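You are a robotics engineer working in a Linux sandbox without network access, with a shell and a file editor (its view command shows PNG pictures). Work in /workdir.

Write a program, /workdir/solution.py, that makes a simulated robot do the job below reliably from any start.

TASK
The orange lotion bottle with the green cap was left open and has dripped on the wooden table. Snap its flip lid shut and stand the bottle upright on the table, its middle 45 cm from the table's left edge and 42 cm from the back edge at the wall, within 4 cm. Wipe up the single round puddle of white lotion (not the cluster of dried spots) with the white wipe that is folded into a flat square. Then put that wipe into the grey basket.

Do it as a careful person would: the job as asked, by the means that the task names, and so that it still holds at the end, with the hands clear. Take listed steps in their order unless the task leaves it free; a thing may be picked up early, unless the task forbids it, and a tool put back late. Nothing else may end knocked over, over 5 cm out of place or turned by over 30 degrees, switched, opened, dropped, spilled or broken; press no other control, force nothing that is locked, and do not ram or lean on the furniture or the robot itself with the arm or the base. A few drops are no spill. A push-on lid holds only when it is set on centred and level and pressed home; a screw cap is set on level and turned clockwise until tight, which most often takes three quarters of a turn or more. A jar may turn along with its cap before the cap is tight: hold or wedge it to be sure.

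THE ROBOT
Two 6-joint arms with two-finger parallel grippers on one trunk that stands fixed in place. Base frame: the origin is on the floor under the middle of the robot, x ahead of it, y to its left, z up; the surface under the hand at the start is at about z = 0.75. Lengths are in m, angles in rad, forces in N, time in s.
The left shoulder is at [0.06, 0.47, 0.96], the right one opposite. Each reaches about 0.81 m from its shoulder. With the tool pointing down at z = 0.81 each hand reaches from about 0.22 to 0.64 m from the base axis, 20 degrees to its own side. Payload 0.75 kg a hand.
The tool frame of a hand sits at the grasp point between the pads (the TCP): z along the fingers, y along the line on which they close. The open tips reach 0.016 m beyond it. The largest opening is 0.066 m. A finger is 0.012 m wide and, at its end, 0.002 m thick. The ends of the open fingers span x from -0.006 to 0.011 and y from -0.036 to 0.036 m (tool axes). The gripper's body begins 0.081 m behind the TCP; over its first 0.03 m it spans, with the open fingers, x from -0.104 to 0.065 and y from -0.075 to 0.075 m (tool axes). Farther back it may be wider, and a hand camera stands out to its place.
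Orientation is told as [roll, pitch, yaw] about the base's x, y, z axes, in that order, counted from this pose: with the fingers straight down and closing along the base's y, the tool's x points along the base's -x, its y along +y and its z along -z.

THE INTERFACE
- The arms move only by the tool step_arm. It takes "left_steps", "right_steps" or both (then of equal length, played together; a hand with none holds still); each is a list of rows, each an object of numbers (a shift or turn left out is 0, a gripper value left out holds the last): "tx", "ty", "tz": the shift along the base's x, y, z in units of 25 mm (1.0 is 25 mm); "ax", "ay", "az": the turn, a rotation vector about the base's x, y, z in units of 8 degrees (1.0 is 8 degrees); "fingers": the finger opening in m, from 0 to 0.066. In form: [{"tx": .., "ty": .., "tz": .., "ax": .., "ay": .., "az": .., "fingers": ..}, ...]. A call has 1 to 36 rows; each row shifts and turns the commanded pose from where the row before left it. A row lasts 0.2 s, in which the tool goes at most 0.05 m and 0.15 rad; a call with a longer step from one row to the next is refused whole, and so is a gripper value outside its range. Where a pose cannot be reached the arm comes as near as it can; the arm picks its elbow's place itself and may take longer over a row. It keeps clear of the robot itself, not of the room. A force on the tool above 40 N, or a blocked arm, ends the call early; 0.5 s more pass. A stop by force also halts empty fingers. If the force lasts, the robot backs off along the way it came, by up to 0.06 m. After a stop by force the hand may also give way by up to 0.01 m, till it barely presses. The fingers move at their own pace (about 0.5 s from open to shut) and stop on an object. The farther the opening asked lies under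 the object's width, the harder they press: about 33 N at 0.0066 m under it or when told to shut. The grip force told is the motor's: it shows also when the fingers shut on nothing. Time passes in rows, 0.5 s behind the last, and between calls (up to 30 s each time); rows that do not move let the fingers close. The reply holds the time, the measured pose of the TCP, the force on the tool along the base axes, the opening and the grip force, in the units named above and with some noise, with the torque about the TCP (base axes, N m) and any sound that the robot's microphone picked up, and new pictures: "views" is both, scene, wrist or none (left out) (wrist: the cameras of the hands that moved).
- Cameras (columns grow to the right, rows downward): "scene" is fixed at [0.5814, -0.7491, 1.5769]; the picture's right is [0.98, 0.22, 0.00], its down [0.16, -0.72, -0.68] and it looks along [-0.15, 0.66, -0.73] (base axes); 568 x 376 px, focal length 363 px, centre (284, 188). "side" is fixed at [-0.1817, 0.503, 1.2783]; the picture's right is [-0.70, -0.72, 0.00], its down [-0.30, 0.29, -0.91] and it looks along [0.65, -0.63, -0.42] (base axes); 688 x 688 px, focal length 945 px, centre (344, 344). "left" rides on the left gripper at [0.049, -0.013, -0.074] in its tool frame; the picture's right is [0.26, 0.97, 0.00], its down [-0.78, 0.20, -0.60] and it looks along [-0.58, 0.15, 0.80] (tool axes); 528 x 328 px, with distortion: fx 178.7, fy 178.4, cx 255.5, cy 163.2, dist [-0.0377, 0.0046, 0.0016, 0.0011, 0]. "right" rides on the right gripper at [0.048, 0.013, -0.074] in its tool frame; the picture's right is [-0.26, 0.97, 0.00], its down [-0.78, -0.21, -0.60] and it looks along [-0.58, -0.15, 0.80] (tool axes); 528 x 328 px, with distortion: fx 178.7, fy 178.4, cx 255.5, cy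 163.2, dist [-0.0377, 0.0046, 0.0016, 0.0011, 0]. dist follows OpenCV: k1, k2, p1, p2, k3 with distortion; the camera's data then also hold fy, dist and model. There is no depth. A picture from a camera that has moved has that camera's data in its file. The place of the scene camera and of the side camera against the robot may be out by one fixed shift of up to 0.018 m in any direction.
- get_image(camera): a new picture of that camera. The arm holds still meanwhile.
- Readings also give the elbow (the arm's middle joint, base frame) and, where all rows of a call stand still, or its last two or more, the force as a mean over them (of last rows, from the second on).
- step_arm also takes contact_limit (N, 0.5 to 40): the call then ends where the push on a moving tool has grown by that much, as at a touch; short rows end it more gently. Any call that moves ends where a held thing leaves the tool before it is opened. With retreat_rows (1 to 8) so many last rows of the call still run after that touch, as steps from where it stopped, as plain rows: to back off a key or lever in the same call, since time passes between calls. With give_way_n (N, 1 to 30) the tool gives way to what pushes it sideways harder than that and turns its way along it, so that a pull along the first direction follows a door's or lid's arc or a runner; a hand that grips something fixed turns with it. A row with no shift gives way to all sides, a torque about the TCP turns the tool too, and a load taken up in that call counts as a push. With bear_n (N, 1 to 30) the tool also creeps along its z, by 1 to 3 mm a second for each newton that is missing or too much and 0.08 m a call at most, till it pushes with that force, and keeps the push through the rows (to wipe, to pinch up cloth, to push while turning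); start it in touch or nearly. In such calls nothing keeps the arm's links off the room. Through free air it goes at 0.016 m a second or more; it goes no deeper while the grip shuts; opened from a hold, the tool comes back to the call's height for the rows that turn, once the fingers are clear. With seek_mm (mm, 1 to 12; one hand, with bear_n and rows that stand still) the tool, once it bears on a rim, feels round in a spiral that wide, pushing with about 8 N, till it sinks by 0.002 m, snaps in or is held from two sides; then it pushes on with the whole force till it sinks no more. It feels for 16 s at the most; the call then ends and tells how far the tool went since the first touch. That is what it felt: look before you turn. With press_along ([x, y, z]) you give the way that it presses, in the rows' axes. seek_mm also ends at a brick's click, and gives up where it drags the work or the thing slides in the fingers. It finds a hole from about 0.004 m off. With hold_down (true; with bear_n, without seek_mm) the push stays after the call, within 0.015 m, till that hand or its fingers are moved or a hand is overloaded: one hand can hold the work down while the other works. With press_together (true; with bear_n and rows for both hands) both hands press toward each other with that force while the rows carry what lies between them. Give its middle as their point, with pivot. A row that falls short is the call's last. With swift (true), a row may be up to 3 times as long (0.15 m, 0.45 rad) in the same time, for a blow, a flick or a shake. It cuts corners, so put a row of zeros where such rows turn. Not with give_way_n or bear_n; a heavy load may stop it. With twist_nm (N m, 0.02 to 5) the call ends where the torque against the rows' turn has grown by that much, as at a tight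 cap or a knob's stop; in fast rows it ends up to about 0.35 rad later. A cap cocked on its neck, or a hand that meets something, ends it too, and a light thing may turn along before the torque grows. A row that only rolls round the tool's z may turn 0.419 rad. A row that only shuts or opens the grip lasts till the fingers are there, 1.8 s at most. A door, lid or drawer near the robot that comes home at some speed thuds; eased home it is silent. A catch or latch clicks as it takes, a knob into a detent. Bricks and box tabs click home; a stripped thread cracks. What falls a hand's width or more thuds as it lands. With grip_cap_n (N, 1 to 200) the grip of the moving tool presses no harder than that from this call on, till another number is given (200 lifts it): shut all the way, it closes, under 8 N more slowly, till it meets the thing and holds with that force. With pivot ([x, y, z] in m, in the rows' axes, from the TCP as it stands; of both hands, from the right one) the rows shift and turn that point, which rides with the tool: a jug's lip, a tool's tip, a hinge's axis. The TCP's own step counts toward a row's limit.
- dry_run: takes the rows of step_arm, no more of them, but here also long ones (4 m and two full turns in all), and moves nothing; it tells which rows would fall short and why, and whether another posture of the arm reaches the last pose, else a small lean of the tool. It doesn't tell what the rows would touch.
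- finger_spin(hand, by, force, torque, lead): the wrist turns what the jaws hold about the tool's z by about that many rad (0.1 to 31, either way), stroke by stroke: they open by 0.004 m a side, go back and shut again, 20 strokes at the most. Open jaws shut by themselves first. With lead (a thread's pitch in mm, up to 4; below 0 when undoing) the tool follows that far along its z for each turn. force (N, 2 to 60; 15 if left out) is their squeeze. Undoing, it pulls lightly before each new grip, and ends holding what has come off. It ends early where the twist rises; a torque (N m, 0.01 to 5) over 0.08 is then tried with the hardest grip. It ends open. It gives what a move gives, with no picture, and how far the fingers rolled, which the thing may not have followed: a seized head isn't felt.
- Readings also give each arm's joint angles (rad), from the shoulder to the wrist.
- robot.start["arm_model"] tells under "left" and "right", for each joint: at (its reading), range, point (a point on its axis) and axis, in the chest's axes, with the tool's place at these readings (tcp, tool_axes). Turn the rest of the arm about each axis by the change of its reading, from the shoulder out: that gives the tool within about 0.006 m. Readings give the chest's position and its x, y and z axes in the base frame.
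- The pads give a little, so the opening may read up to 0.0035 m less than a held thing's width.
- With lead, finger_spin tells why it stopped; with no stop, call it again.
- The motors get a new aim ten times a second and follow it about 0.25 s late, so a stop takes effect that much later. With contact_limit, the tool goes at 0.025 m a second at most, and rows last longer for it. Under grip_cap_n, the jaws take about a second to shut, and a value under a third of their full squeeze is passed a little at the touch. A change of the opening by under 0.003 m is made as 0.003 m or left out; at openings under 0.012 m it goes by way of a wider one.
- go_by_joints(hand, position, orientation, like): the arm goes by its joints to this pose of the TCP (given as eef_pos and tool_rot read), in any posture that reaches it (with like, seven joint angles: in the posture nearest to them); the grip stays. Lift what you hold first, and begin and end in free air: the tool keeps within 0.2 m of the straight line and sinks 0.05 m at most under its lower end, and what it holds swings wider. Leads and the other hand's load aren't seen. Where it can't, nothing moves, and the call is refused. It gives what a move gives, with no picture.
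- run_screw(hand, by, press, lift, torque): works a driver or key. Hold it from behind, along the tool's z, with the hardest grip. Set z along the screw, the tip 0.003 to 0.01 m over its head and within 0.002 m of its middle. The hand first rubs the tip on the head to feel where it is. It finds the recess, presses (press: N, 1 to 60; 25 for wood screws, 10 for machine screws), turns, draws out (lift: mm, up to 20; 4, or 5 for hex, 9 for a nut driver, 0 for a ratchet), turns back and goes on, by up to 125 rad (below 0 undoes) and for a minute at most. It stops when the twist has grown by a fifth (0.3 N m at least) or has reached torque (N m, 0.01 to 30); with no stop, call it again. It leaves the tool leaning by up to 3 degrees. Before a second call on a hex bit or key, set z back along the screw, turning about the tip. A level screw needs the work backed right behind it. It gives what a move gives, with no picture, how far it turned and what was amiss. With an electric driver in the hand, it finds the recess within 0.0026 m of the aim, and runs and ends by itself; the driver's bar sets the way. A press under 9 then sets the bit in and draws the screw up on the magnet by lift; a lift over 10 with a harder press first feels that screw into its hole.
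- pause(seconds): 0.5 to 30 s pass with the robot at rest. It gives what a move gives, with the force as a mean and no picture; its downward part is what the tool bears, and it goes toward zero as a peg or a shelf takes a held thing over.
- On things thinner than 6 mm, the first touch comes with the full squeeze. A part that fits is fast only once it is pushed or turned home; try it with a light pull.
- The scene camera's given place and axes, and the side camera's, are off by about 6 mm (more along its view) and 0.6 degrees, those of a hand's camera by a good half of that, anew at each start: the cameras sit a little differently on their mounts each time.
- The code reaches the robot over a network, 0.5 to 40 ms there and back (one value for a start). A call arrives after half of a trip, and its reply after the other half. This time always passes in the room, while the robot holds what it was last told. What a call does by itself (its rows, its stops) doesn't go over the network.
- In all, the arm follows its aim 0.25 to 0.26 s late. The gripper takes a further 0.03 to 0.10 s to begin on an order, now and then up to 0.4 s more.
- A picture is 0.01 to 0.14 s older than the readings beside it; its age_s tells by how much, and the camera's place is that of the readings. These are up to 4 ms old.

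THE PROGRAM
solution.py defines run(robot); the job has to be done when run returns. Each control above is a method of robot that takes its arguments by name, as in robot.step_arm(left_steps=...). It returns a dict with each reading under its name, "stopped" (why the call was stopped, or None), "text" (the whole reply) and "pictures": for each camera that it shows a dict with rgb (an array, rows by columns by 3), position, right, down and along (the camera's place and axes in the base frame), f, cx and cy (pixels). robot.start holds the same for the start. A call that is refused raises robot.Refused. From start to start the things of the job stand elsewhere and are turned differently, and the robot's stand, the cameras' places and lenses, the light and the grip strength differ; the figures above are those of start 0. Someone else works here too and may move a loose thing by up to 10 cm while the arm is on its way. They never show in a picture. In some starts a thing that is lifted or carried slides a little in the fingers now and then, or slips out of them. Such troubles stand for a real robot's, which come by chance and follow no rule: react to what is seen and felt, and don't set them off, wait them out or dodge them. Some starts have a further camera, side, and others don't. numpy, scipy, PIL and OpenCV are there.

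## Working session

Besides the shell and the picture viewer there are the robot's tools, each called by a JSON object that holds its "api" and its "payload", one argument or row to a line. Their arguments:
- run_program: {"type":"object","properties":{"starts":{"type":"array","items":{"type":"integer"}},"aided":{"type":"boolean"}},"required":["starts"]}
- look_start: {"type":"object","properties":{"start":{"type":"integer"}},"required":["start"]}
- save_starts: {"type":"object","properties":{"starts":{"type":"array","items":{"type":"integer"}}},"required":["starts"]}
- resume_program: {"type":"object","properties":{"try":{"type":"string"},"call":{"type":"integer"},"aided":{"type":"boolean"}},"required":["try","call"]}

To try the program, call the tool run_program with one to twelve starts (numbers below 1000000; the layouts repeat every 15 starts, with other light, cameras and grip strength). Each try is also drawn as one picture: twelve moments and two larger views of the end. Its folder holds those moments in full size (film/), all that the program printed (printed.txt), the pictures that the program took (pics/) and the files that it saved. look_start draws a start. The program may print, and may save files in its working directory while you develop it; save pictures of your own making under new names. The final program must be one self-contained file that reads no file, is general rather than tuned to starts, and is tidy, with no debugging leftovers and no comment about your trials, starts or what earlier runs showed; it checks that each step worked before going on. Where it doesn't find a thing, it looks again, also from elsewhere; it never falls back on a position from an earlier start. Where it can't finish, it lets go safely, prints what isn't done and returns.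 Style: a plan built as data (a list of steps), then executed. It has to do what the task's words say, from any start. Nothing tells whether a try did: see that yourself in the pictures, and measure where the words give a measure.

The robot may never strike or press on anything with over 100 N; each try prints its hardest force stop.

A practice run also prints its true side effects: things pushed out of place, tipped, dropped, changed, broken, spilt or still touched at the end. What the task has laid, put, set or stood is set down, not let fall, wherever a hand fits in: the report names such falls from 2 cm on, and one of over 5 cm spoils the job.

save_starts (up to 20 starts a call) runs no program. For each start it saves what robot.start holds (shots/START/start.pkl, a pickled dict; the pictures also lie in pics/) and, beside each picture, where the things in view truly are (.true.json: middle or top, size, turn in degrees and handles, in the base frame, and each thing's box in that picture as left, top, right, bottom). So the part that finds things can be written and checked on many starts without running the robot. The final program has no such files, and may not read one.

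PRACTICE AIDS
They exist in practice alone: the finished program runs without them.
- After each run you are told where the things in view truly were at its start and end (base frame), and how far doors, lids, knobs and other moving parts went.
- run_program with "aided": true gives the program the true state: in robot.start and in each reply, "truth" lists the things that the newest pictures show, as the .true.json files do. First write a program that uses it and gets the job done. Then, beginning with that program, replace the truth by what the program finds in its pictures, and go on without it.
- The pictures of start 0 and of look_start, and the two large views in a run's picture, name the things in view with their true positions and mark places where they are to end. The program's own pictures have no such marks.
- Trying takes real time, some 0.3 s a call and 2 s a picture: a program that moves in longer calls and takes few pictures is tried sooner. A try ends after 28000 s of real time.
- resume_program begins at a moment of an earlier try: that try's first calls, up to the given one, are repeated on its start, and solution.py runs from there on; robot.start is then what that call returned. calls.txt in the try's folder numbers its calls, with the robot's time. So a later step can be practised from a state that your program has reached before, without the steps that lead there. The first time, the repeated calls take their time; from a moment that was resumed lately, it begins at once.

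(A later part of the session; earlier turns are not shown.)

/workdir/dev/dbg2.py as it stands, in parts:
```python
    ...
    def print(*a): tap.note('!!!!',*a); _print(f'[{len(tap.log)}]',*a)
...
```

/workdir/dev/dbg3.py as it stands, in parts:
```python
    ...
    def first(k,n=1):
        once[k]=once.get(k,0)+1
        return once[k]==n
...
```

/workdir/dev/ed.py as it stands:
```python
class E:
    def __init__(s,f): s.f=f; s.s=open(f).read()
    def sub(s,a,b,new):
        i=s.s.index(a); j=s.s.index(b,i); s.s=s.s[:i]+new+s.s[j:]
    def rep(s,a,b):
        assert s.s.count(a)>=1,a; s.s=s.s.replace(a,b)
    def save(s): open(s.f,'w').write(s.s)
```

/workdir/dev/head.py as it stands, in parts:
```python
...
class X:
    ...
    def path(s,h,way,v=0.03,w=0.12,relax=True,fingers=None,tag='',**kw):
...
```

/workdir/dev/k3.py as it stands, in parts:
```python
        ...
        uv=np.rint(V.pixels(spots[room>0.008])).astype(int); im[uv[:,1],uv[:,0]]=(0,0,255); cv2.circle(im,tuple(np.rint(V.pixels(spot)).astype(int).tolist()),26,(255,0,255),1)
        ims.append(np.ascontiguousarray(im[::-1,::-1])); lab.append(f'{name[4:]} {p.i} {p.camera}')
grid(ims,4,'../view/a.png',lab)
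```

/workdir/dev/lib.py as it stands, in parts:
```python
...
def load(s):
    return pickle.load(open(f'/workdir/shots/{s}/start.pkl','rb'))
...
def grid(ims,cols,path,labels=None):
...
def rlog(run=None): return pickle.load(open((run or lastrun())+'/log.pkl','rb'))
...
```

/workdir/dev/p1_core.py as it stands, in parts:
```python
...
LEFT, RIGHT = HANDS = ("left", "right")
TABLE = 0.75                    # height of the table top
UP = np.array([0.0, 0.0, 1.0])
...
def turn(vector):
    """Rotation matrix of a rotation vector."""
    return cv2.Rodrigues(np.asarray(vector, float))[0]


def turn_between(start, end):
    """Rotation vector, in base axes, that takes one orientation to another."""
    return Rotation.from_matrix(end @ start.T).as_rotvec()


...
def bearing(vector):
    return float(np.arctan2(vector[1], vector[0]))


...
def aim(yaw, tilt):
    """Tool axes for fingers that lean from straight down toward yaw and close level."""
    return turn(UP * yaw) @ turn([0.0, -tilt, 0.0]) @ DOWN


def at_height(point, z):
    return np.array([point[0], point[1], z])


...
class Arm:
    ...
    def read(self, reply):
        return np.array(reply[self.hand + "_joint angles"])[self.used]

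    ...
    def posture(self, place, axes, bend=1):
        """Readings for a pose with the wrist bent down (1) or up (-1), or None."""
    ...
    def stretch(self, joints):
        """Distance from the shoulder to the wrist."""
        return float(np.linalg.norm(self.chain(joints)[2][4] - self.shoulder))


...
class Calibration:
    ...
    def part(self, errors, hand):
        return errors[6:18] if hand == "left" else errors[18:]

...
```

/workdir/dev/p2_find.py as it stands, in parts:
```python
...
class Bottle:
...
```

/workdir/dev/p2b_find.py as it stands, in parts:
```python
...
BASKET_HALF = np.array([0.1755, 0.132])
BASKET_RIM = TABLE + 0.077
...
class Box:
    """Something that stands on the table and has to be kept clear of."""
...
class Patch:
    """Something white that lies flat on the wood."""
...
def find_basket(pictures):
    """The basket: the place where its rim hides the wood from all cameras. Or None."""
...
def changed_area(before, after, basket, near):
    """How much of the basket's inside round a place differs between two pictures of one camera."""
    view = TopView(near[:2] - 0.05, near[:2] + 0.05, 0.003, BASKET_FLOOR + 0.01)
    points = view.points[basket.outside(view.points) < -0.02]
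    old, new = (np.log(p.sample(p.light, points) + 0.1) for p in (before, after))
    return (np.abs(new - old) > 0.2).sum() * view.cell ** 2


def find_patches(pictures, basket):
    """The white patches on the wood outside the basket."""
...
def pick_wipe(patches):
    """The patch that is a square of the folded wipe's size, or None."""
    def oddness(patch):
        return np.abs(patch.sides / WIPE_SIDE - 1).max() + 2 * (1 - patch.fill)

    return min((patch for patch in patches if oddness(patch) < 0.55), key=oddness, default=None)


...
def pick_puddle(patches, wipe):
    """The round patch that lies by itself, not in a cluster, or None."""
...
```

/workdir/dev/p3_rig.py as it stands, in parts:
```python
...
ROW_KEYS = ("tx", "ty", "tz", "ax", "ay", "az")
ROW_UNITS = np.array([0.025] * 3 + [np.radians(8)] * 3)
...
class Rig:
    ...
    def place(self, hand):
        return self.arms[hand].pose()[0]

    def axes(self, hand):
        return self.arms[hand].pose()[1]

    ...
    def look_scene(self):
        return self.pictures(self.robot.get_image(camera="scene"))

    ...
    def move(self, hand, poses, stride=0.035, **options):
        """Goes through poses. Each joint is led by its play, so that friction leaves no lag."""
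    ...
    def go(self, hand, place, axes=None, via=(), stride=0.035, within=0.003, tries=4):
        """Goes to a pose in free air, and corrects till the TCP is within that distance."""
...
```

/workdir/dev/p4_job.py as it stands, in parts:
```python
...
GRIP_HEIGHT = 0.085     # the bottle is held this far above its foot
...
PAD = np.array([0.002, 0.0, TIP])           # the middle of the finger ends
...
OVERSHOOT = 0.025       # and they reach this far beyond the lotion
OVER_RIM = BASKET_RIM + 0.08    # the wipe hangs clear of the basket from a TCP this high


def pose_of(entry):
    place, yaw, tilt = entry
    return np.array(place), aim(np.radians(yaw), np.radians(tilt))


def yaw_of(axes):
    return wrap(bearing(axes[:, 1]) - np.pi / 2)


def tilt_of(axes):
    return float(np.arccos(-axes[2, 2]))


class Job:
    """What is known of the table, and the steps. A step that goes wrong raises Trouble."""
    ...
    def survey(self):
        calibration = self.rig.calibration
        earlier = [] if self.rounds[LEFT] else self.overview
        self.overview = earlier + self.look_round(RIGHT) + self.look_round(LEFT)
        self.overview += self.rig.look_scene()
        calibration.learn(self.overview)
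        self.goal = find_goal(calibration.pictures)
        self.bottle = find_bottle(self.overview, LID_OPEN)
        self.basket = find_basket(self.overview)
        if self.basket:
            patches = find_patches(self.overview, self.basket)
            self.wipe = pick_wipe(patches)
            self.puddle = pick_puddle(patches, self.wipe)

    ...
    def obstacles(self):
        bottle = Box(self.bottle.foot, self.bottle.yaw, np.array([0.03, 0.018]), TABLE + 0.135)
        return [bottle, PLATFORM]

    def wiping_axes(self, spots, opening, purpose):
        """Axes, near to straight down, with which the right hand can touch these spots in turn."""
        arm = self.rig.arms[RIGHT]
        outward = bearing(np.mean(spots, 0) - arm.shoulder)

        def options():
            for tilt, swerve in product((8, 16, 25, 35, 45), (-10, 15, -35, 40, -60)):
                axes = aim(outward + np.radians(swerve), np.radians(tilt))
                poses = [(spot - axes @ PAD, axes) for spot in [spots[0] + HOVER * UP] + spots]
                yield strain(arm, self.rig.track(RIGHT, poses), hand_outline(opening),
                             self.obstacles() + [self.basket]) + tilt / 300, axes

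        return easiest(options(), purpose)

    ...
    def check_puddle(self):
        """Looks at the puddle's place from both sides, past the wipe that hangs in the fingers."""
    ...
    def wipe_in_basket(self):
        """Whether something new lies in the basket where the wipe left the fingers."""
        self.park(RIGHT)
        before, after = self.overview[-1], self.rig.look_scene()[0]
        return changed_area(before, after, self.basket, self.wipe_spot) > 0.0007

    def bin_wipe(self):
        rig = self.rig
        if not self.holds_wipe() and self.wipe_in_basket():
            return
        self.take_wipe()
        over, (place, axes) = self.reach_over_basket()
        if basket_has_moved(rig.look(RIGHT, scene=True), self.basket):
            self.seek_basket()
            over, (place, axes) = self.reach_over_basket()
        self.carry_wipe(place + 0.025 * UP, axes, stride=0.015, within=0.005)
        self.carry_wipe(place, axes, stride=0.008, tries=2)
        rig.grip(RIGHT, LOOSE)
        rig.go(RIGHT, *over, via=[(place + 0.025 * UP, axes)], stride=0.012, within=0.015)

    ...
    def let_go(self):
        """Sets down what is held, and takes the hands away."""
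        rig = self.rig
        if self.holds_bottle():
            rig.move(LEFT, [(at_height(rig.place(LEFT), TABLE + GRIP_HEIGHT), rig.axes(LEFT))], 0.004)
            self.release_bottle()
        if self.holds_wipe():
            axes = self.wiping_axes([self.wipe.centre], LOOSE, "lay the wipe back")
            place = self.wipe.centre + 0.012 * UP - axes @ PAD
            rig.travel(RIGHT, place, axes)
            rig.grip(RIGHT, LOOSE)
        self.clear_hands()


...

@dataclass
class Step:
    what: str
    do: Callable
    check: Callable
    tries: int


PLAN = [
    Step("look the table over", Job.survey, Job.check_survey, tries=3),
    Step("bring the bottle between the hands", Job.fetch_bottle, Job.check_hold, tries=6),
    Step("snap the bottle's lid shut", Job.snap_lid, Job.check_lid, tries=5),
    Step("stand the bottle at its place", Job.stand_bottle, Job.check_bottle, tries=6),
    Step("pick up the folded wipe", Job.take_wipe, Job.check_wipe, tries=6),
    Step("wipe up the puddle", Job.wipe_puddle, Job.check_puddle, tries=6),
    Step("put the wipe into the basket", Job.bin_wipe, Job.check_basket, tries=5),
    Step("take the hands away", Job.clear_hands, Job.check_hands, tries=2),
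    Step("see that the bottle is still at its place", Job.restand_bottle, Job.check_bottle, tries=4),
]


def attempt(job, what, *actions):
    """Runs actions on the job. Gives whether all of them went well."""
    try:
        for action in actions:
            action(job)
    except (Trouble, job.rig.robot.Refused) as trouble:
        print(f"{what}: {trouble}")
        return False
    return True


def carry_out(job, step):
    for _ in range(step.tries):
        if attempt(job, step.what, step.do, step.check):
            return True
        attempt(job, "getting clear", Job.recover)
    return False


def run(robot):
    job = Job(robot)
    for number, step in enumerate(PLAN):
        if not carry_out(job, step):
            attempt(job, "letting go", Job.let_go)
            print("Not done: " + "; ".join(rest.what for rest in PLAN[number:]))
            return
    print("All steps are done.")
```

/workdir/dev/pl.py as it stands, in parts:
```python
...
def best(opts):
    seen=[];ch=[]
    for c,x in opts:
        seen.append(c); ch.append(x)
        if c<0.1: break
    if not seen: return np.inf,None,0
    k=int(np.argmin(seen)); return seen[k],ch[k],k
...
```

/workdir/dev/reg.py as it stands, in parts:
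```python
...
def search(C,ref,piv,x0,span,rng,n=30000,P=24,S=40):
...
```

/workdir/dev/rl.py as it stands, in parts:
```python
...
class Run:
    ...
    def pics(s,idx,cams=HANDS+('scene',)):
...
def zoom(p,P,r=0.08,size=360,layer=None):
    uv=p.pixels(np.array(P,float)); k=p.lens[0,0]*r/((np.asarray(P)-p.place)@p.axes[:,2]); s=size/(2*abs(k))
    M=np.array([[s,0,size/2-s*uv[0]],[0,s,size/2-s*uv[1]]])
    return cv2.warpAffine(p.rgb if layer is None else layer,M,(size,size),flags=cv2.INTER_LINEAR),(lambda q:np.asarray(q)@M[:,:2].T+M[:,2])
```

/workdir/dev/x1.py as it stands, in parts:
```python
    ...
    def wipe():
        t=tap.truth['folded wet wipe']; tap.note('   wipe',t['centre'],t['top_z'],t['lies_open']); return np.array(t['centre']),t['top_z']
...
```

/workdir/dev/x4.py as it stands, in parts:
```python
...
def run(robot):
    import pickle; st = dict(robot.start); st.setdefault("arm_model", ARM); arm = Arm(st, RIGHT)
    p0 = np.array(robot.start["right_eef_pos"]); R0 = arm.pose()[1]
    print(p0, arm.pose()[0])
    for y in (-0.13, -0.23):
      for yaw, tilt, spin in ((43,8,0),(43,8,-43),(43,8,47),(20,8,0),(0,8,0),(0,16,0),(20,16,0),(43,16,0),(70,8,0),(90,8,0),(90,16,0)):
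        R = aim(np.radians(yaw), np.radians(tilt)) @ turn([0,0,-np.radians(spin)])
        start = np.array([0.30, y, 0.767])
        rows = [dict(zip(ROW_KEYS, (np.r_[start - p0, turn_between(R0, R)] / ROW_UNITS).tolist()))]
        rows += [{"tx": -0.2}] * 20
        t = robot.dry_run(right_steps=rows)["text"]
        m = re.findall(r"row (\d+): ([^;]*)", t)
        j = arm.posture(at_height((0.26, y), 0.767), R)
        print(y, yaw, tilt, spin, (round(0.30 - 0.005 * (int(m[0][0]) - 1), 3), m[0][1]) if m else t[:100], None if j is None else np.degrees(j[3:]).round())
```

View /workdir/view/a.png

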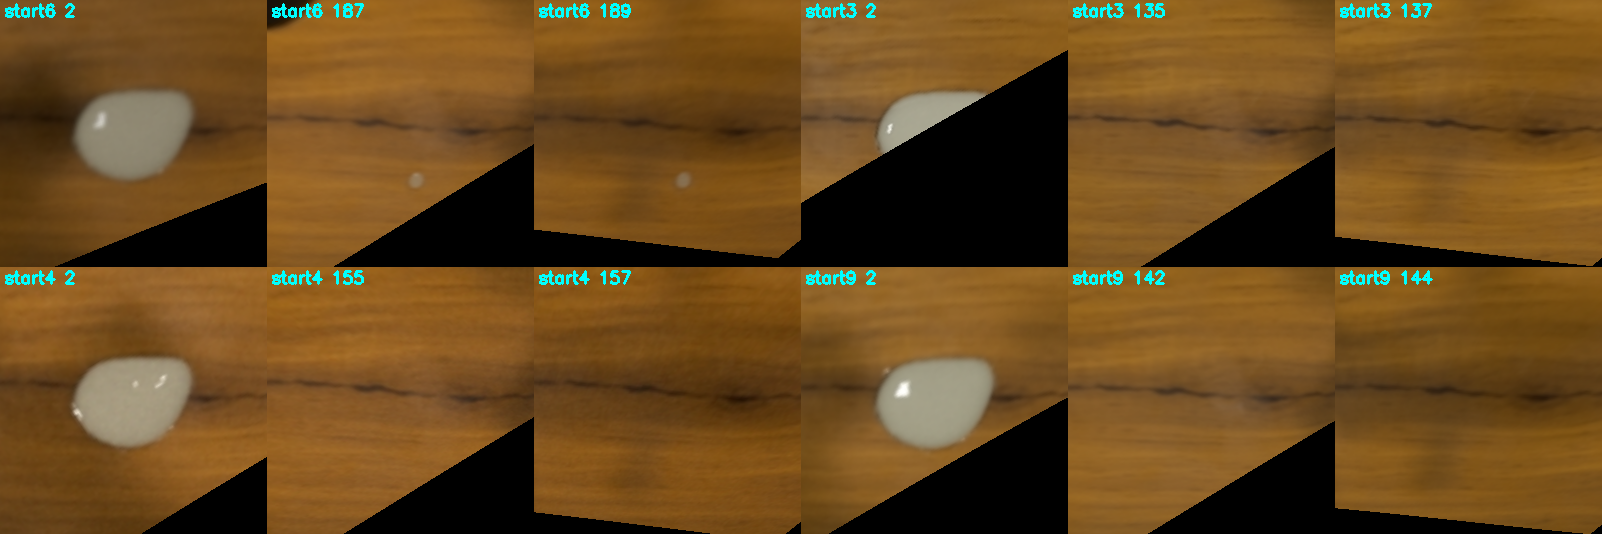

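```bash
cd /workdir/dev; grep -H "passed its limit" ../runs/01[0-8]*/dbg.txt | cut -c1-210; python - <<'E'
s=open('x4.py').read()
a=s.index('    for y in (-0.13')
s=s[:a]+'''    y = -0.16
    for yaw, tilt, spin in ((43,8,0),(43,8,-43),(43,8,47),(43,0,0),(43,-8,0),(20,8,0),(0,8,0),(70,8,0),(80,8,0),(90,8,0),(100,8,0),(90,16,0)):
      out = []
      for z in (0.76, 0.745, 0.73, 0.71):
        R = aim(np.radians(yaw), np.radians(tilt)) @ turn([0,0,-np.radians(spin)])
        start = np.array([0.30, y, z])
        rows = [dict(zip(ROW_KEYS, (np.r_[start - p0, turn_between(R0, R)] / ROW_UNITS).tolist()))]
        rows += [{"tx": -0.2}] * 20
        t = robot.dry_run(right_steps=rows)["text"]
        m = re.findall(r"row (\\d+): ([^;]*)", t)
        out.append((round(0.30 - 0.005 * (int(m[0][0]) - 1), 3), m[0][1][-10:]) if m else 'ok')
      print(yaw, tilt, spin, out)
'''
open('x4.py','w').write(s)
E
./mk.sh p1_core.py p2_find.py p2b_find.py p3_rig.py p4_job.py x4.py
```

```text
../runs/012_start4/dbg.txt:112 r t=179 n=15 [277.1 -88.  771.3] tilt 8.7 yaw 47.9 roll 0.7 q [-4. 33. 17.] F [-6.5, -11.3, 1.3] w 0.0029 6.2 {'bear_n': 3} ['stopped in row 8 (right hand): the force on the tool 
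../runs/012_start4/dbg.txt:113 r t=181 n=16 [ 295.5 -165.7  770.9] tilt 10.1 yaw 47.9 roll 0.7 q [-1. 24.  7.] F [6.7, 14.3, 0.4] w 0.0026 6.7 {'bear_n': 3} ['stopped in row 8 (right hand): the force on the too
../runs/015_start59/dbg.txt:107 r t=178 n=15 [ 265.5 -143.3  766.8] tilt 8.0 yaw 46.9 roll -0.1 q [-6. 29. 16.] F [4.1, 14.2, -0.7] w 0.0029 5.2 {'bear_n': 3} ['stopped in row 9 (right hand): the force on the t
../runs/018_start4/dbg.txt:151 r t=282 n=15 [280.7 -80.  768.2] tilt 9.3 yaw 48.0 roll 1.0 q [-3. 32. 17.] F [-1.5, -2.7, 1.3] w 0.0029 6.8 {'bear_n': 3} ['stopped in row 7 (right hand): the force on the tool p
../runs/018_start6/dbg.txt:112 r t=180 n=15 [ 286.2 -187.4  767.3] tilt 8.5 yaw 43.0 roll -0.4 q [-9. 24.  8.] F [-2.1, -0.2, 0.2] w 0.0025 7.9 {'bear_n': 3} ['stopped in row 12 (right hand): the force on the t
built
```

{"api": "resume_program", "payload": {
  "try": "015_start123456",
  "call": 93
}}

```text
start 123456: the program ran to its end; ended at 146 s after 48 calls; force stops 0; side effects: wipe folded is still touched; wipe folded was laid on the spill, not wiped over it; picture: runs/019_start123456/film.png
truly, at the start (base frame, m): hand lotion flip lid middle [0.37, 0.099, 0.891], turned to 100.0 degrees (shut 0.0, open 150.0); hand lotion bottle middle [0.371, 0.079, 0.809], turned 1.0 degrees; wooden table top [0.497, -0.13, 0.75], turned -90.0 degrees; folded wet wipe middle [0.339, -0.038, 0.752], its own corners [[0.306, 0.0, 0.75], [0.305, 0.0, 0.75], [0.306, -0.001, 0.751], [0.307, -0.001, 0.751]], 27% lying open; plastic basket middle [0.66, -0.251, 0.788], turned -98.0 degrees; hand lotion cap middle [0.371, 0.079, 0.868], turned 1.0 degrees
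truly, at the end (base frame, m): hand lotion flip lid middle [0.575, 0.049, 0.88], turned to -0.0 degrees (shut 0.0, open 150.0); hand lotion bottle middle [0.576, 0.049, 0.809], turned -63.0 degrees; wooden table top [0.497, -0.13, 0.75], turned -90.0 degrees; folded wet wipe middle [0.342, -0.043, 0.802], its own corners [[0.318, -0.027, 0.781], [0.327, -0.029, 0.782], [0.327, -0.025, 0.788], [0.329, -0.02, 0.803]], 13% lying open; plastic basket middle [0.66, -0.251, 0.788], turned -98.0 degrees; hand lotion cap middle [0.576, 0.049, 0.868], turned -63.0 degrees; crumpled wet wipe middle [0.591, -0.174, 0.762], its own corners [[0.531, -0.127, 0.779], [0.552, -0.206, 0.753], [0.62, -0.232, 0.772], [0.622, -0.135, 0.753]], 53% lying open; fresh wet wipe middle [0.62, -0.294, 0.76], its own corners [[0.549, -0.266, 0.76], [0.544, -0.303, 0.76], [0.692, -0.322, 0.76], [0.697, -0.285, 0.76]], 66% lying open; pack of wet wipes middle [0.621, -0.295, 0.759]; foot talc bottle middle [0.775, 0.016, 0.8], turned -93.0 degrees; foot talc cap middle [0.775, 0.016, 0.849], turned -93.0 degrees; foot talc flip lid middle [0.774, 0.016, 0.862], turned to -0.0 degrees (shut 0.0, open 150.0)
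truly, parts that move: hand lotion flip lid turns from 0 (shut) to 150 (open) degrees: 100 at the start, -0 to 100 on the way, -0 at the end; foot talc flip lid turns from 0 (shut) to 150 (open) degrees: -0 at the start, -0 to -0 on the way, -0 at the end
[ 0.3414 -0.0405  0.8203] [ 0.3408972  -0.04075899  0.82004192]
43 8 0 [(0.215, "bot's body"), (0.23, "bot's body"), (0.24, "bot's body"), (0.245, "bot's body")]
43 8 -43 [(0.205, "bot's body"), (0.235, "bot's body"), (0.245, "bot's body"), (0.245, "bot's body")]
43 8 47 [(0.2, "bot's body"), (0.25, "bot's body"), (0.25, "bot's body"), (0.255, "bot's body")]
43 0 0 [(0.21, "bot's body"), (0.21, "bot's body"), (0.235, "bot's body"), (0.235, "bot's body")]
43 -8 0 [(0.205, "bot's body"), (0.205, "bot's body"), (0.225, "bot's body"), (0.225, "bot's body")]
20 8 0 [(0.215, "bot's body"), (0.24, "bot's body"), (0.25, "bot's body"), (0.25, "bot's body")]
0 8 0 [(0.205, "bot's body"), (0.24, "bot's body"), (0.245, "bot's body"), (0.245, "bot's body")]
70 8 0 [(0.21, "bot's body"), (0.21, "bot's body"), (0.25, "bot's body"), (0.25, "bot's body")]
80 8 0 [(0.205, "bot's body"), (0.205, "bot's body"), (0.25, "bot's body"), (0.25, "bot's body")]
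90 8 0 ['ok', 'ok', (0.245, "bot's body"), (0.245, "bot's body")]
100 8 0 ['ok', (0.2, "bot's body"), (0.24, "bot's body"), (0.24, "bot's body")]
90 16 0 ['ok', 'ok', (0.245, "bot's body"), (0.245, "bot's body")]
```

```bash
cd /workdir/dev; python - <<'E'
s=open('x4.py').read()
s=s.replace("((43,8,0),(43,8,-43),(43,8,47),(43,0,0),(43,-8,0),(20,8,0),(0,8,0),(70,8,0),(80,8,0),(90,8,0),(100,8,0),(90,16,0))","((43,-16,0),(43,-22,0),(20,-8,0),(20,-16,0),(0,-8,0),(0,-16,0),(65,-16,0),(0,-12,43),(0,-16,43),(0,-12,70),(0,-12,90))")
s=s.replace("(0.76, 0.745, 0.73, 0.71)","(0.745, 0.73, 0.715)")
open('x4.py','w').write(s)
import pickle
L=pickle.load(open('/workdir/runs/018_start6/log.pkl','rb'))
for i in (98,99,100,101,107,108): print(i,L[i]['right_eef_pos'],L[i]['right_tool_rot'],[l for l in L[i]['text'].split('\n') if 'reach' in l])
E
./mk.sh p1_core.py p2_find.py p2b_find.py p3_rig.py p4_job.py x4.py
cat > k6.py <<'E'
from rl import *
for f in('p3_rig.py','p4_job.py'): exec(open(f).read())
R=Run('018_start6'); arm=R.arms[RIGHT]
for ty in(-0.08,-0.18):
  for yaw,tilt in((43,8),(43,-8),(43,-16),(20,-16),(0,-16),(0,-8),(20,-8)):
    ax=aim(np.radians(yaw),np.radians(tilt)); js=[arm.posture(np.array([x,ty+y,TABLE])-ax@PAD,ax) for x in(0.25,0.31) for y in(0.02,-0.11)]
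    print(ty,yaw,tilt,[None if j is None else (np.degrees(j[3:]).round().tolist(),round(arm.stretch(j),3)) for j in js])
E
python k6.py
```

```text
98 [0.2505, -0.1164, 0.782] [-0.063, -0.164, 0.956] []
99 [0.251, -0.1164, 0.7767] [-0.067, -0.152, 0.96] []
100 [0.2516, -0.1163, 0.769] [-0.065, -0.145, 0.958] ["right hand out of reach, approached as far as the arm can: row 7 (row 7: the arm would meet the robot's body; short by 0.0 m and 0.0 rad)"]
101 [0.2517, -0.1162, 0.769] [-0.065, -0.147, 0.958] ["right hand out of reach, approached as far as the arm can: row 1 (row 1: the arm would meet the robot's body; short by 0.0 m and 0.0 rad)"]
107 [0.2744, -0.2181, 0.7686] [-0.066, -0.196, 0.969] []
108 [0.2679, -0.2231, 0.7686] [-0.068, -0.196, 0.96] ["right hand out of reach, approached as far as the arm can: row 2 (row 2: the arm would meet the robot's body; short by 0.001 m and 0.0 rad)"]
built
-0.08 43 8 [([-10.0, 37.0, 22.0], 0.423), ([-10.0, 22.0, 13.0], 0.308), ([-9.0, 40.0, 14.0], 0.451), ([-7.0, 26.0, 2.0], 0.345)]
-0.08 43 -8 [([-2.0, 59.0, 14.0], 0.48), ([-3.0, 45.0, 5.0], 0.367), ([-3.0, 65.0, 8.0], 0.509), ([-4.0, 49.0, -1.0], 0.405)]
-0.08 43 -16 [([1.0, 71.0, 12.0], 0.507), ([-1.0, 55.0, 3.0], 0.396), ([-1.0, 77.0, 7.0], 0.538), ([-4.0, 60.0, -2.0], 0.434)]
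-0.08 20 -16 [([6.0, 66.0, 29.0], 0.495), ([5.0, 52.0, 18.0], 0.387), ([4.0, 73.0, 25.0], 0.528), ([3.0, 58.0, 14.0], 0.428)]
-0.08 0 -16 [([11.0, 60.0, 44.0], 0.479), ([11.0, 48.0, 31.0], 0.373), ([9.0, 67.0, 41.0], 0.513), ([8.0, 55.0, 28.0], 0.416)]
-0.08 0 -8 [([4.0, 54.0, 51.0], 0.464), ([5.0, 41.0, 39.0], 0.354), ([3.0, 59.0, 46.0], 0.496), ([3.0, 46.0, 34.0], 0.395)]
-0.08 20 -8 [([1.0, 57.0, 33.0], 0.473), ([1.0, 43.0, 23.0], 0.362), ([0.0, 62.0, 28.0], 0.504), ([-0.0, 48.0, 17.0], 0.401)]
-0.18 43 8 [([-10.0, 25.0, 16.0], 0.334), ([-5.0, 14.0, -5.0], 0.23), ([-7.0, 29.0, 5.0], 0.368), ([-2.0, 19.0, -16.0], 0.277)]
-0.18 43 -8 [([-2.0, 48.0, 7.0], 0.392), ([-5.0, 36.0, -5.0], 0.291), ([-4.0, 52.0, 1.0], 0.427), ([-6.0, 41.0, -11.0], 0.337)]
-0.18 43 -16 [([-1.0, 58.0, 5.0], 0.421), ([-5.0, 46.0, -5.0], 0.32), ([-3.0, 64.0, 0.0], 0.457), ([-7.0, 52.0, -10.0], 0.366)]
-0.18 20 -16 [([5.0, 55.0, 21.0], 0.411), ([2.0, 45.0, 8.0], 0.316), ([3.0, 61.0, 17.0], 0.449), ([-0.0, 51.0, 4.0], 0.365)]
-0.18 0 -16 [([11.0, 51.0, 34.0], 0.396), ([9.0, 42.0, 19.0], 0.306), ([8.0, 57.0, 31.0], 0.437), ([5.0, 49.0, 17.0], 0.357)]
-0.18 0 -8 [([4.0, 43.0, 42.0], 0.378), ([4.0, 34.0, 26.0], 0.283), ([3.0, 49.0, 37.0], 0.416), ([2.0, 39.0, 22.0], 0.332)]
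-0.18 20 -8 [([1.0, 46.0, 25.0], 0.386), ([-0.0, 35.0, 11.0], 0.288), ([-0.0, 51.0, 20.0], 0.423), ([-2.0, 41.0, 7.0], 0.336)]
```

{"api": "resume_program", "payload": {
  "try": "015_start123456",
  "call": 93
}}

```text
start 123456: the program ran to its end; ended at 146 s after 33 calls; force stops 0; side effects: wipe folded is still touched; wipe folded was laid on the spill, not wiped over it; picture: runs/020_start123456/film.png
truly, at the start (base frame, m): hand lotion flip lid middle [0.37, 0.099, 0.891], turned to 100.0 degrees (shut 0.0, open 150.0); hand lotion bottle middle [0.371, 0.079, 0.809], turned 1.0 degrees; wooden table top [0.497, -0.13, 0.75], turned -90.0 degrees; folded wet wipe middle [0.339, -0.038, 0.752], its own corners [[0.306, 0.0, 0.75], [0.305, 0.0, 0.75], [0.306, -0.001, 0.751], [0.307, -0.001, 0.751]], 27% lying open; plastic basket middle [0.66, -0.251, 0.788], turned -98.0 degrees; hand lotion cap middle [0.371, 0.079, 0.868], turned 1.0 degrees
truly, at the end (base frame, m): hand lotion flip lid middle [0.575, 0.049, 0.88], turned to -0.0 degrees (shut 0.0, open 150.0); hand lotion bottle middle [0.576, 0.049, 0.809], turned -63.0 degrees; wooden table top [0.497, -0.13, 0.75], turned -90.0 degrees; folded wet wipe middle [0.341, -0.043, 0.802], its own corners [[0.318, -0.027, 0.781], [0.327, -0.029, 0.782], [0.327, -0.026, 0.787], [0.329, -0.02, 0.803]], 13% lying open; plastic basket middle [0.66, -0.251, 0.788], turned -98.0 degrees; hand lotion cap middle [0.576, 0.049, 0.868], turned -63.0 degrees; crumpled wet wipe middle [0.591, -0.174, 0.762], its own corners [[0.531, -0.127, 0.779], [0.552, -0.206, 0.753], [0.62, -0.232, 0.772], [0.622, -0.135, 0.753]], 53% lying open; fresh wet wipe middle [0.62, -0.294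, 0.76], its own corners [[0.549, -0.266, 0.76], [0.544, -0.303, 0.76], [0.692, -0.322, 0.76], [0.697, -0.285, 0.76]], 66% lying open; pack of wet wipes middle [0.621, -0.295, 0.759]; foot talc bottle middle [0.775, 0.016, 0.8], turned -93.0 degrees; foot talc cap middle [0.775, 0.016, 0.849], turned -93.0 degrees; foot talc flip lid middle [0.774, 0.016, 0.862], turned to -0.0 degrees (shut 0.0, open 150.0)
truly, parts that move: hand lotion flip lid turns from 0 (shut) to 150 (open) degrees: 100 at the start, -0 to 100 on the way, -0 at the end; foot talc flip lid turns from 0 (shut) to 150 (open) degrees: -0 at the start, -0 to -0 on the way, -0 at the end
[ 0.3414 -0.0405  0.8203] [ 0.3408972  -0.04075899  0.82004192]
43 -16 0 [(0.2, "bot's body"), (0.22, "bot's body"), (0.22, "bot's body")]
43 -22 0 ['ok', (0.215, "bot's body"), (0.215, "bot's body")]
20 -8 0 [(0.2, "bot's body"), (0.22, "bot's body"), (0.225, "bot's body")]
20 -16 0 ['ok', 'ok', (0.215, "bot's body")]
0 -8 0 ['ok', (0.22, "bot's body"), (0.225, "bot's body")]
0 -16 0 ['ok', 'ok', (0.21, "bot's body")]
65 -16 0 [(0.2, "bot's body"), (0.235, "bot's body"), (0.235, "bot's body")]
0 -12 43 [(0.2, "bot's body"), (0.205, "bot's body"), (0.215, "bot's body")]
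0 -16 43 ['ok', 'ok', (0.21, "bot's body")]
0 -12 70 ['ok', 'ok', (0.225, "bot's body")]
0 -12 90 ['ok', 'ok', (0.225, "bot's body")]
```

```bash
cd /workdir/dev; cat > k7.py <<'E'
from rl import *
import re
ims=[];lab=[]
for name in sys.argv[2:]:
    R=Run(name); txt=open(R.dir+'/dbg.txt').read(); lines=txt.split('\n')
    m=re.findall(r'find_basket Box\(\[ *([-\d.]+) +([-\d.]+) *\] (\d+)',txt)[-1]
    b=Box(np.array([float(m[0]),float(m[1]),TABLE]),np.radians(float(m[2])),BASKET_HALF,BASKET_RIM)
    gi=[int(l.split()[0]) for l in lines if 'get_image' in l]
    k=[k for k,l in enumerate(lines) if 'basket_has_moved' in l]
    if not k: continue
    rel=[l for l in lines[k[0]:] if re.search(r' r t=.* w 0.03[45]',l)][0]; i=int(rel.split()[0])
    near=np.array([float(v) for v in re.search(r'\[ *([-\d.]+) +([-\d.]+) +([-\d.]+)',rel).groups()])/1000
    kb=[j for j,l in enumerate(lines) if 'find_basket' in l][-1]
    b0=[int(l.split()[0]) for l in lines[:kb] if 'get_image' in l][-1]; a0=[g for g in gi if g>i][0]
    before,after=R.pics([b0,a0],('scene',))
    print(name,near,round(changed_area(before,after,b,near),5),'null',[round(changed_area(before,after,b,2*b.centre-near+[0,0,0]),5)])
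    if int(sys.argv[1]):
        for p in(before,after): ims.append(zoom(p,near*[1,1,0]+[0,0,.76],0.12,300)[0]); lab.append(f'{name[4:]} {p.i}')
if ims: grid(ims,4,'../view/a.png',lab)
E
python k7.py 1 018_start3 018_start4 018_start2 018_start0; python k7.py 0 018_start1/ 018_start8 018_start9 018_start10 018_start11 018_start12 015_start43 015_start52 015_start59 015_start1006 015_start2019 015_start77777 015_start123456 015_start654320 2>&1 | tail -16
```

```text
018_start3 [ 0.6278 -0.2891  0.7803] 0.00066 null [np.float64(0.0)]
018_start4 [ 0.5626 -0.2328  0.7933] 0.00152 null [np.float64(0.0)]
018_start2 [ 0.5956 -0.1589  0.794 ] 0.00176 null [np.float64(0.00036)]
018_start0 [ 0.5982 -0.2372  0.7789] 0.00213 null [np.float64(0.0)]
Traceback (most recent call last):
  File "/workdir/dev/k7.py", line 5, in <module>
    R=Run(name); txt=open(R.dir+'/dbg.txt').read(); lines=txt.split('\n')
  File "/workdir/dev/rl.py", line 9, in __init__
    s.dir=sorted(glob.glob(f'/workdir/runs/{name}*'))[0]; s.L=rlog(s.dir); st=s.L[0]
                                                              ~~~~^^^^^^^
  File "/workdir/dev/lib.py", line 22, in rlog
    def rlog(run=None): return pickle.load(open((run or lastrun())+'/log.pkl','rb'))
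                                           ~~~~^^^^^^^^^^^^^^^^^^^^^^^^^^^^^^^^^^^^
NotADirectoryError: [Errno 20] Not a directory: '/workdir/runs/018_start1/calls.txt/log.pkl'
```

View /workdir/view/a.png

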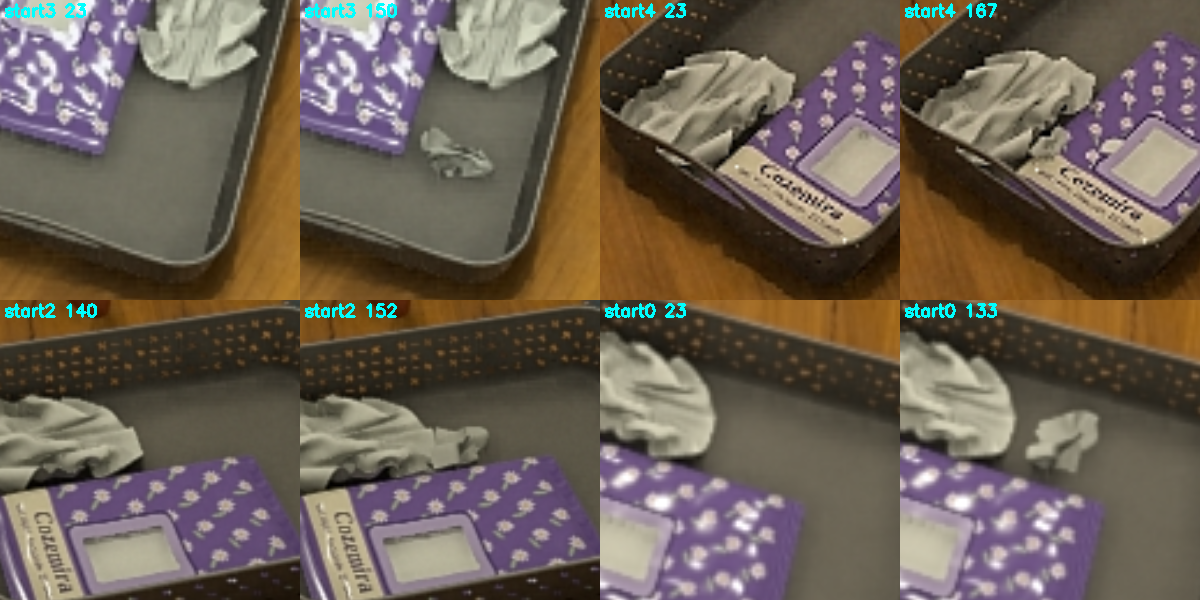

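```bash
cd /workdir/dev; python - <<'E'
import glob,re
vals=[];held=[]
for f in glob.glob('/workdir/runs/01[1-8]*/dbg.txt'):
    ph=''
    for l in open(f):
        if l.startswith('===='): ph=l
        m=re.match(r'\d+ r .* w ([-\d.]+) ',l)
        if m and 'snap' in ph and float(m[1])<0.02: vals.append(float(m[1]))
        if m and 'wipe up' in ph and float(m[1])<0.02: held.append(float(m[1]))
import collections
print(sorted(collections.Counter(vals).items())); print(sorted(collections.Counter(held).items()))
E
python - <<'E'
from ed import E
e=E('p4_job.py')
e.rep('''OVER_RIM = BASKET_RIM + 0.08    # the wipe hangs clear of the basket from a TCP this high
''','''OVER_RIM = BASKET_RIM + 0.08    # the wipe hangs clear of the basket from a TCP this high
# Ways to hold the wiping hand, as (tilt, swerve from the arm's line) in degrees, the best first.
# Close to the robot the fingers lean toward it, which keeps the gripper's body off its platform.
CLOSE_IN = 0.3
CLOSE_LEANS = list(product((-16, -8), (-35, -55, -10)))
FAR_LEANS = list(product((8, 16, 25, 35, 45), (-10, 15, -35, 40, -60)))
''')
e.rep('''        outward = bearing(np.mean(spots, 0) - arm.shoulder)

        def options():
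            for tilt, swerve in product((8, 16, 25, 35, 45), (-10, 15, -35, 40, -60)):
''','''        outward = bearing(np.mean(spots, 0) - arm.shoulder)
        leans = (CLOSE_LEANS if np.min(spots, 0)[0] < CLOSE_IN else []) + FAR_LEANS

        def options():
            for rank, (tilt, swerve) in enumerate(leans):
''')
e.rep("self.obstacles() + [self.basket]) + tilt / 300, axes","self.obstacles() + [self.basket]) + rank / 40 * (rank > 4), axes")
e.rep("self.wipe_spot) > 0.0007","self.wipe_spot) > 0.0004")
e.rep('''            rig.move(LEFT, [(at_height(rig.place(LEFT), TABLE + GRIP_HEIGHT), rig.axes(LEFT))], 0.004)
''','''            down = at_height(rig.place(LEFT), TABLE + GRIP_HEIGHT)
            rig.move(LEFT, [(down, rig.axes(LEFT))], stride=0.004)
''')
s=open('p4_job.py').read() if False else None
e.save()
s=open('p4_job.py').read()
s=s.replace(" + rank / 40 * (rank > 4), axes"," + rank / 100, axes")
a=s.index('@dataclass\nclass Step:'); b=s.index('def attempt(')
s=s[:a]+'''@dataclass
class Step:
    what: str
    do: Callable
    check: Callable
    tries: int
    needed: bool = True     # the later steps are left undone if this one fails


PLAN = [
    Step("look the table over", Job.survey, Job.check_survey, tries=3),
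    Step("bring the bottle between the hands", Job.fetch_bottle, Job.check_hold, tries=6),
    Step("snap the bottle's lid shut", Job.snap_lid, Job.check_lid, tries=5),
    Step("stand the bottle at its place", Job.stand_bottle, Job.check_bottle, tries=6),
    Step("pick up the folded wipe", Job.take_wipe, Job.check_wipe, tries=6),
    Step("wipe up the puddle", Job.wipe_puddle, Job.check_puddle, tries=6, needed=False),
    Step("put the wipe into the basket", Job.bin_wipe, Job.check_basket, tries=5, needed=False),
    Step("take the hands away", Job.clear_hands, Job.check_hands, tries=2),
    Step("see that the bottle is still at its place", Job.restand_bottle, Job.check_bottle,
         tries=4),
]


'''+s[b:]
s=s[:s.index('def run(robot):')]+'''def run(robot):
    job, undone = Job(robot), []
    for step in PLAN:
        if any(earlier.needed for earlier in undone) or not carry_out(job, step):
            undone.append(step)
    if undone:
        attempt(job, "letting go", Job.let_go)
        print("Not done: " + "; ".join(step.what for step in undone))
    else:
        print("All steps are done.")
'''
open('p4_job.py','w').write(s)
E
grep -n "def wiping_axes" -A 16 p4_job.py; awk 'length>100{print FILENAME": "FNR}' p1_core.py p2_find.py p2b_find.py p3_rig.py p4_job.py
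cat > k8.py <<'E'
from rl import *
import re,types
for f in('p3_rig.py','p4_job.py'): exec(open(f).read())
for d in sorted(glob.glob('/workdir/runs/01[58]_*')):
    name=os.path.basename(d); txt=open(d+'/dbg.txt').read(); L=rlog(d); lines=txt.split('\n')
    robot=types.SimpleNamespace(start=L[0]); job=Job(robot); cal=job.rig.calibration
    cal.errors=[r['errors'] for r in L if 'errors' in r][-1]
    for h,a in job.rig.arms.items(): a.offsets=cal.part(cal.errors,h)[:6]
    k=[k for k,l in enumerate(lines) if l.startswith('==== wipe up')][0]; i=int(lines[k-1].split()[0])
    for a in job.rig.arms.values(): a.joints=a.read(L[i])
    num=lambda p:[float(v) for v in re.findall(p,txt)[-1]]
    m=num(r'find_basket Box\(\[ *([-\d.]+) +([-\d.]+) *\] (\d+)'); job.basket=Box(np.array([m[0],m[1],TABLE]),np.radians(m[2]),BASKET_HALF,BASKET_RIM)
    g=num(r'find_goal \[ *([-\d.]+) +([-\d.]+)'); job.bottle=Bottle(np.array(g+[TABLE]),1.0,0)
    c=num(r'pick_puddle Patch\(\[ *([-\d.]+) +([-\d.]+)')
    corners=[np.array([c[0]+x,c[1]+y,TABLE]) for x,y in product((-0.023,0.02),(0.06,-0.06))]
    seen=[]
    def easiest(o,p):
        seen.extend(o); best=next((x for x in seen if x[0]<0.1),min(seen,key=lambda x:x[0])); return best[1]
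    ax=job.wiping_axes(corners,0.0,'x')
    print(name,'yaw %.0f z'%np.degrees(yaw_of(ax)),ax[:,2].round(2),[round(float(s[0]),2) for s in seen[:9]])
E
python k8.py
```

```text
[(0.0, 1028)]
[(0.0, 2), (0.0018, 22), (0.0021, 80), (0.0022, 35), (0.0023, 22), (0.0024, 39), (0.0025, 212), (0.0026, 208), (0.0027, 214), (0.0028, 26), (0.0029, 188), (0.003, 127), (0.0031, 8)]
312:    def wiping_axes(self, spots, opening, purpose):
313-        """Axes, near to straight down, with which the right hand can touch these spots in turn."""
314-        arm = self.rig.arms[RIGHT]
315-        outward = bearing(np.mean(spots, 0) - arm.shoulder)
316-        leans = (CLOSE_LEANS if np.min(spots, 0)[0] < CLOSE_IN else []) + FAR_LEANS
317-
318-        def options():
319-            for rank, (tilt, swerve) in enumerate(leans):
320-                axes = aim(outward + np.radians(swerve), np.radians(tilt))
321-                poses = [(spot - axes @ PAD, axes) for spot in [spots[0] + HOVER * UP] + spots]
322-                yield strain(arm, self.rig.track(RIGHT, poses), hand_outline(opening),
323-                             self.obstacles() + [self.basket]) + rank / 100, axes
324-
325-        return easiest(options(), purpose)
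326-
327-    def holds_wipe(self):
328-        return 0.0006 < self.rig.opening(RIGHT) < 0.012
015_start1006 yaw 42 z [ 0.1   0.09 -0.99] [1.55, 0.91, 0.71, 0.74, 0.27, 0.35, 0.06, 0.07, 0.08]
015_start123456 yaw 18 z [-0.26 -0.09 -0.96] [0.0, 0.01, 0.02, 0.03, 0.04, 0.05, 0.06, 0.07, 0.08]
015_start2019 yaw 44 z [ 0.1   0.1  -0.99] [1.86, 1.87, 1.88, 0.74, 0.75, 0.76, 0.06, 0.07, 0.08]
015_start43 yaw 2 z [-0.28 -0.01 -0.96] [0.12, 0.01, 0.28, 0.03, 0.04, 0.05, 0.06, 0.07, 0.08]
015_start52 yaw 3 z [-0.28 -0.01 -0.96] [0.11, 0.01, 0.27, 0.03, 0.04, 0.05, 0.06, 0.07, 0.08]
015_start59 yaw 2 z [-0.28 -0.01 -0.96] [0.14, 0.01, 0.3, 0.03, 0.04, 0.05, 0.06, 0.07, 0.08]
015_start654320 yaw 13 z [-0.27 -0.06 -0.96] [0.0, 0.01, 0.02, 0.03, 0.04, 0.05, 0.06, 0.07, 0.08]
015_start77777 yaw 43 z [ 0.1   0.09 -0.99] [1.86, 1.87, 1.88, 0.74, 0.75, 0.76, 0.06, 0.07, 0.08]
018_start0 yaw 47 z [ 0.1   0.1  -0.99] [1.86, 1.87, 1.37, 0.74, 0.75, 0.76, 0.06, 0.07, 0.08]
018_start1 yaw 42 z [ 0.1   0.09 -0.99] [1.73, 1.09, 0.89, 0.74, 0.45, 0.53, 0.06, 0.07, 0.08]
018_start10 yaw 44 z [ 0.1   0.1  -0.99] [1.86, 1.88, 1.88, 0.74, 0.75, 0.76, 0.06, 0.12, 0.08]
018_start11 yaw 47 z [ 0.09  0.1  -0.99] [1.86, 1.87, 1.88, 0.74, 0.75, 0.76, 0.06, 0.07, 0.08]
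018_start12 yaw 43 z [ 0.1   0.1  -0.99] [1.79, 1.03, 1.85, 0.74, 0.41, 0.76, 0.06, 0.07, 0.08]
018_start14 yaw 2 z [-0.28 -0.01 -0.96] [0.12, 0.01, 0.28, 0.03, 0.04, 0.05, 0.06, 0.07, 0.08]
018_start2 yaw 43 z [ 0.1   0.1  -0.99] [1.86, 1.87, 1.88, 0.74, 0.75, 0.76, 0.06, 0.07, 0.08]
018_start3 yaw 37 z [ 0.11  0.08 -0.99] [1.86, 1.87, 1.88, 0.74, 0.75, 0.76, 0.06, 0.07, 0.08]
018_start4 yaw 48 z [ 0.09  0.1  -0.99] [1.39, 0.87, 0.47, 0.74, 0.29, 0.52, 0.06, 0.07, 0.08]
018_start6 yaw 18 z [-0.26 -0.09 -0.96] [0.0, 0.01, 0.02, 0.03, 0.04, 0.05, 0.06, 0.07, 0.08]
018_start8 yaw 38 z [ 0.11  0.09 -0.99] [1.86, 0.78, 1.47, 0.74, 0.14, 0.76, 0.06, 0.07, 0.08]
018_start9 yaw 44 z [ 0.1   0.1  -0.99] [1.86, 1.87, 1.88, 0.74, 0.75, 0.76, 0.06, 0.07, 0.08]
```

```bash
cd /workdir/dev; python - <<'E'
import glob,re,numpy as np
for f in sorted(glob.glob('/workdir/runs/01[2-8]*/dbg.txt')):
    z=[];z6=[]
    for l in open(f):
        m=re.match(r'\d+ r .*?\[ *([-\d.]+) +([-\d.]+) +([-\d.]+) *\]',l)
        if m and "'bear_n': 3" in l: z.append(float(m[3]))
        if m and "'bear_n': 6" in l: z6.append(float(m[3]))
    if z: print(f.split('/')[3][4:],z6[:1],min(z),max(z),end=' | ')
E
cat > hs.py <<'E'
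# builds a resume harness: hs.py RUN body.py
from rl import *
import re,base64,zlib
R=Run(sys.argv[1]); st=dict(R.L[0]); txt=open(R.dir+'/dbg.txt').read()
st['pictures']={n:{**d,'rgb':np.zeros((8,8,3),np.uint8)} for n,d in st['pictures'].items()}; st.pop('truth',None)
P=R.pics(range(0,24)); basket=find_basket(P); patches=find_patches(P,basket); wipe=pick_wipe(patches); puddle=pick_puddle(patches,wipe)
g=[float(v) for v in re.findall(r'find_goal \[ *([-\d.]+) +([-\d.]+)',txt)[-1]]
plain=lambda o:{k:(v.tolist() if isinstance(v,np.ndarray) else v) for k,v in vars(o).items()}
import json
def conv(o): return o.tolist() if hasattr(o,'tolist') else float(o)
blob=json.dumps(dict(st=st,errors=R.cal.errors,basket=vars(basket),wipe=vars(wipe),puddle=vars(puddle),goal=g),default=conv)
open('hs_out.py','w').write('''

import json,types
S=json.loads(%r)
def resumed(robot):
    st=S['st']
    for d in st['pictures'].values(): d['rgb']=np.array(d['rgb'],np.uint8)
    job=Job(types.SimpleNamespace(start=st)); rig=job.rig; rig.robot=robot; rig.reply=robot.start
    cal=rig.calibration; cal.errors=np.array(S['errors'])
    for h,a in rig.arms.items(): a.offsets=cal.part(cal.errors,h)[:6]; a.joints=a.read(robot.start)
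    arr=lambda d:{k:(np.array(v) if isinstance(v,list) else v) for k,v in d.items()}
    job.basket=Box(**arr(S['basket'])); job.wipe=Patch(**arr(S['wipe'])); job.puddle=Patch(**arr(S['puddle']))
    job.lotion,job.wipe_spot=job.puddle.points,job.wipe.centre; job.goal=np.r_[S['goal'],TABLE]; job.bottle=Bottle(job.goal,1.0,0.0)
    return job
'''%blob+open(sys.argv[2]).read())
E
cat > x5.py <<'E'

def run(robot):
    np.set_printoptions(precision=1,suppress=True)
    job=resumed(robot); rig=job.rig
    c=job.puddle.centre; axes=aim(np.radians(43),np.radians(8))
    def say(t): print(t,rig.place(RIGHT)*1000,'tilt %.1f'%np.degrees(tilt_of(rig.axes(RIGHT))),rig.reply['right_ft_force'],rig.reply['stopped'] or '', 'reach' in rig.reply['text'] or '')
    for depth,x in ((0.003,0.256),(0.007,0.278),(0.012,0.30)):
        a=np.array([x,c[1]+0.06,TABLE])-axes@PAD
        rig.go(RIGHT,a+0.06*UP,axes,within=0.01); rig.go(RIGHT,a+0.012*UP,axes,stride=0.01,tries=2); say('hover')
        arm=rig.arms[RIGHT]
        # one long move, cut into short calls to see the heights on the way
        play=rig.play
        def cut(hand,rows,**o):
            for i in range(0,len(rows),4):
                play(hand,rows[i:i+4],**o); say('   ')
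            return True
        rig.play=cut
        rig.move(RIGHT,[(a-depth*UP,axes),(a-depth*UP-[0,0.12,0],axes),(a-depth*UP,axes)],stride=0.01)
        rig.play=play
        rig.go(RIGHT,a+0.06*UP,axes,stride=0.01,within=0.015)
    try: job.check_puddle(); print('clean')
    except Trouble as t: print(t,len(job.lotion))
E
python hs.py 015_start123456 x5.py; ./mk.sh p1_core.py p2_find.py p2b_find.py p3_rig.py p4_job.py hs_out.py
```

```text
start1 [] 768.0 771.4 | start10 [] 767.3 771.7 | start4 [] 769.5 771.3 | start5 [] 767.4 772.2 | start7 [] 765.8 770.0 | start17 [768.0] 767.5 768.7 | start21 [768.5] 767.8 768.6 | start23 [767.4] 767.1 767.9 | start24 [770.0] 769.5 770.3 | start26 [767.9] 767.0 768.3 | start27 [766.7] 767.3 768.2 | start28 [769.0] 767.9 769.0 | start29 [769.3] 768.5 769.2 | start30 [769.1] 767.9 769.7 | start31 [769.4] 768.7 769.7 | start33 [767.3] 766.9 767.8 | start34 [768.8] 767.4 768.3 | start35 [768.4] 767.6 768.6 | start36 [767.6] 767.7 769.4 | start37 [769.9] 768.3 769.2 | start40 [768.1] 768.5 770.1 | start1006 [766.6] 766.7 767.7 | start123456 [768.7] 769.1 769.8 | start2019 [767.8] 768.0 768.9 | start43 [767.0] 767.2 768.0 | start52 [766.1] 766.1 767.2 | start59 [767.2] 766.2 767.3 | start654320 [768.9] 769.0 769.4 | start77777 [767.3] 767.4 768.3 | start0 [770.1] 768.8 770.2 | start1 [769.5] 768.6 769.9 | start10 [766.4] 767.2 769.0 | start11 [770.0] 768.3 769.3 | start12 [767.3] 766.7 768.1 | start2 [766.0] 766.5 767.4 | start3 [767.2] 766.2 767.4 | start4 [769.4] 768.2 769.5 | start6 [767.2] 766.8 770.4 | start8 [768.2] 767.8 769.1 | start9 [767.7] 768.2 768.7 | built
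```

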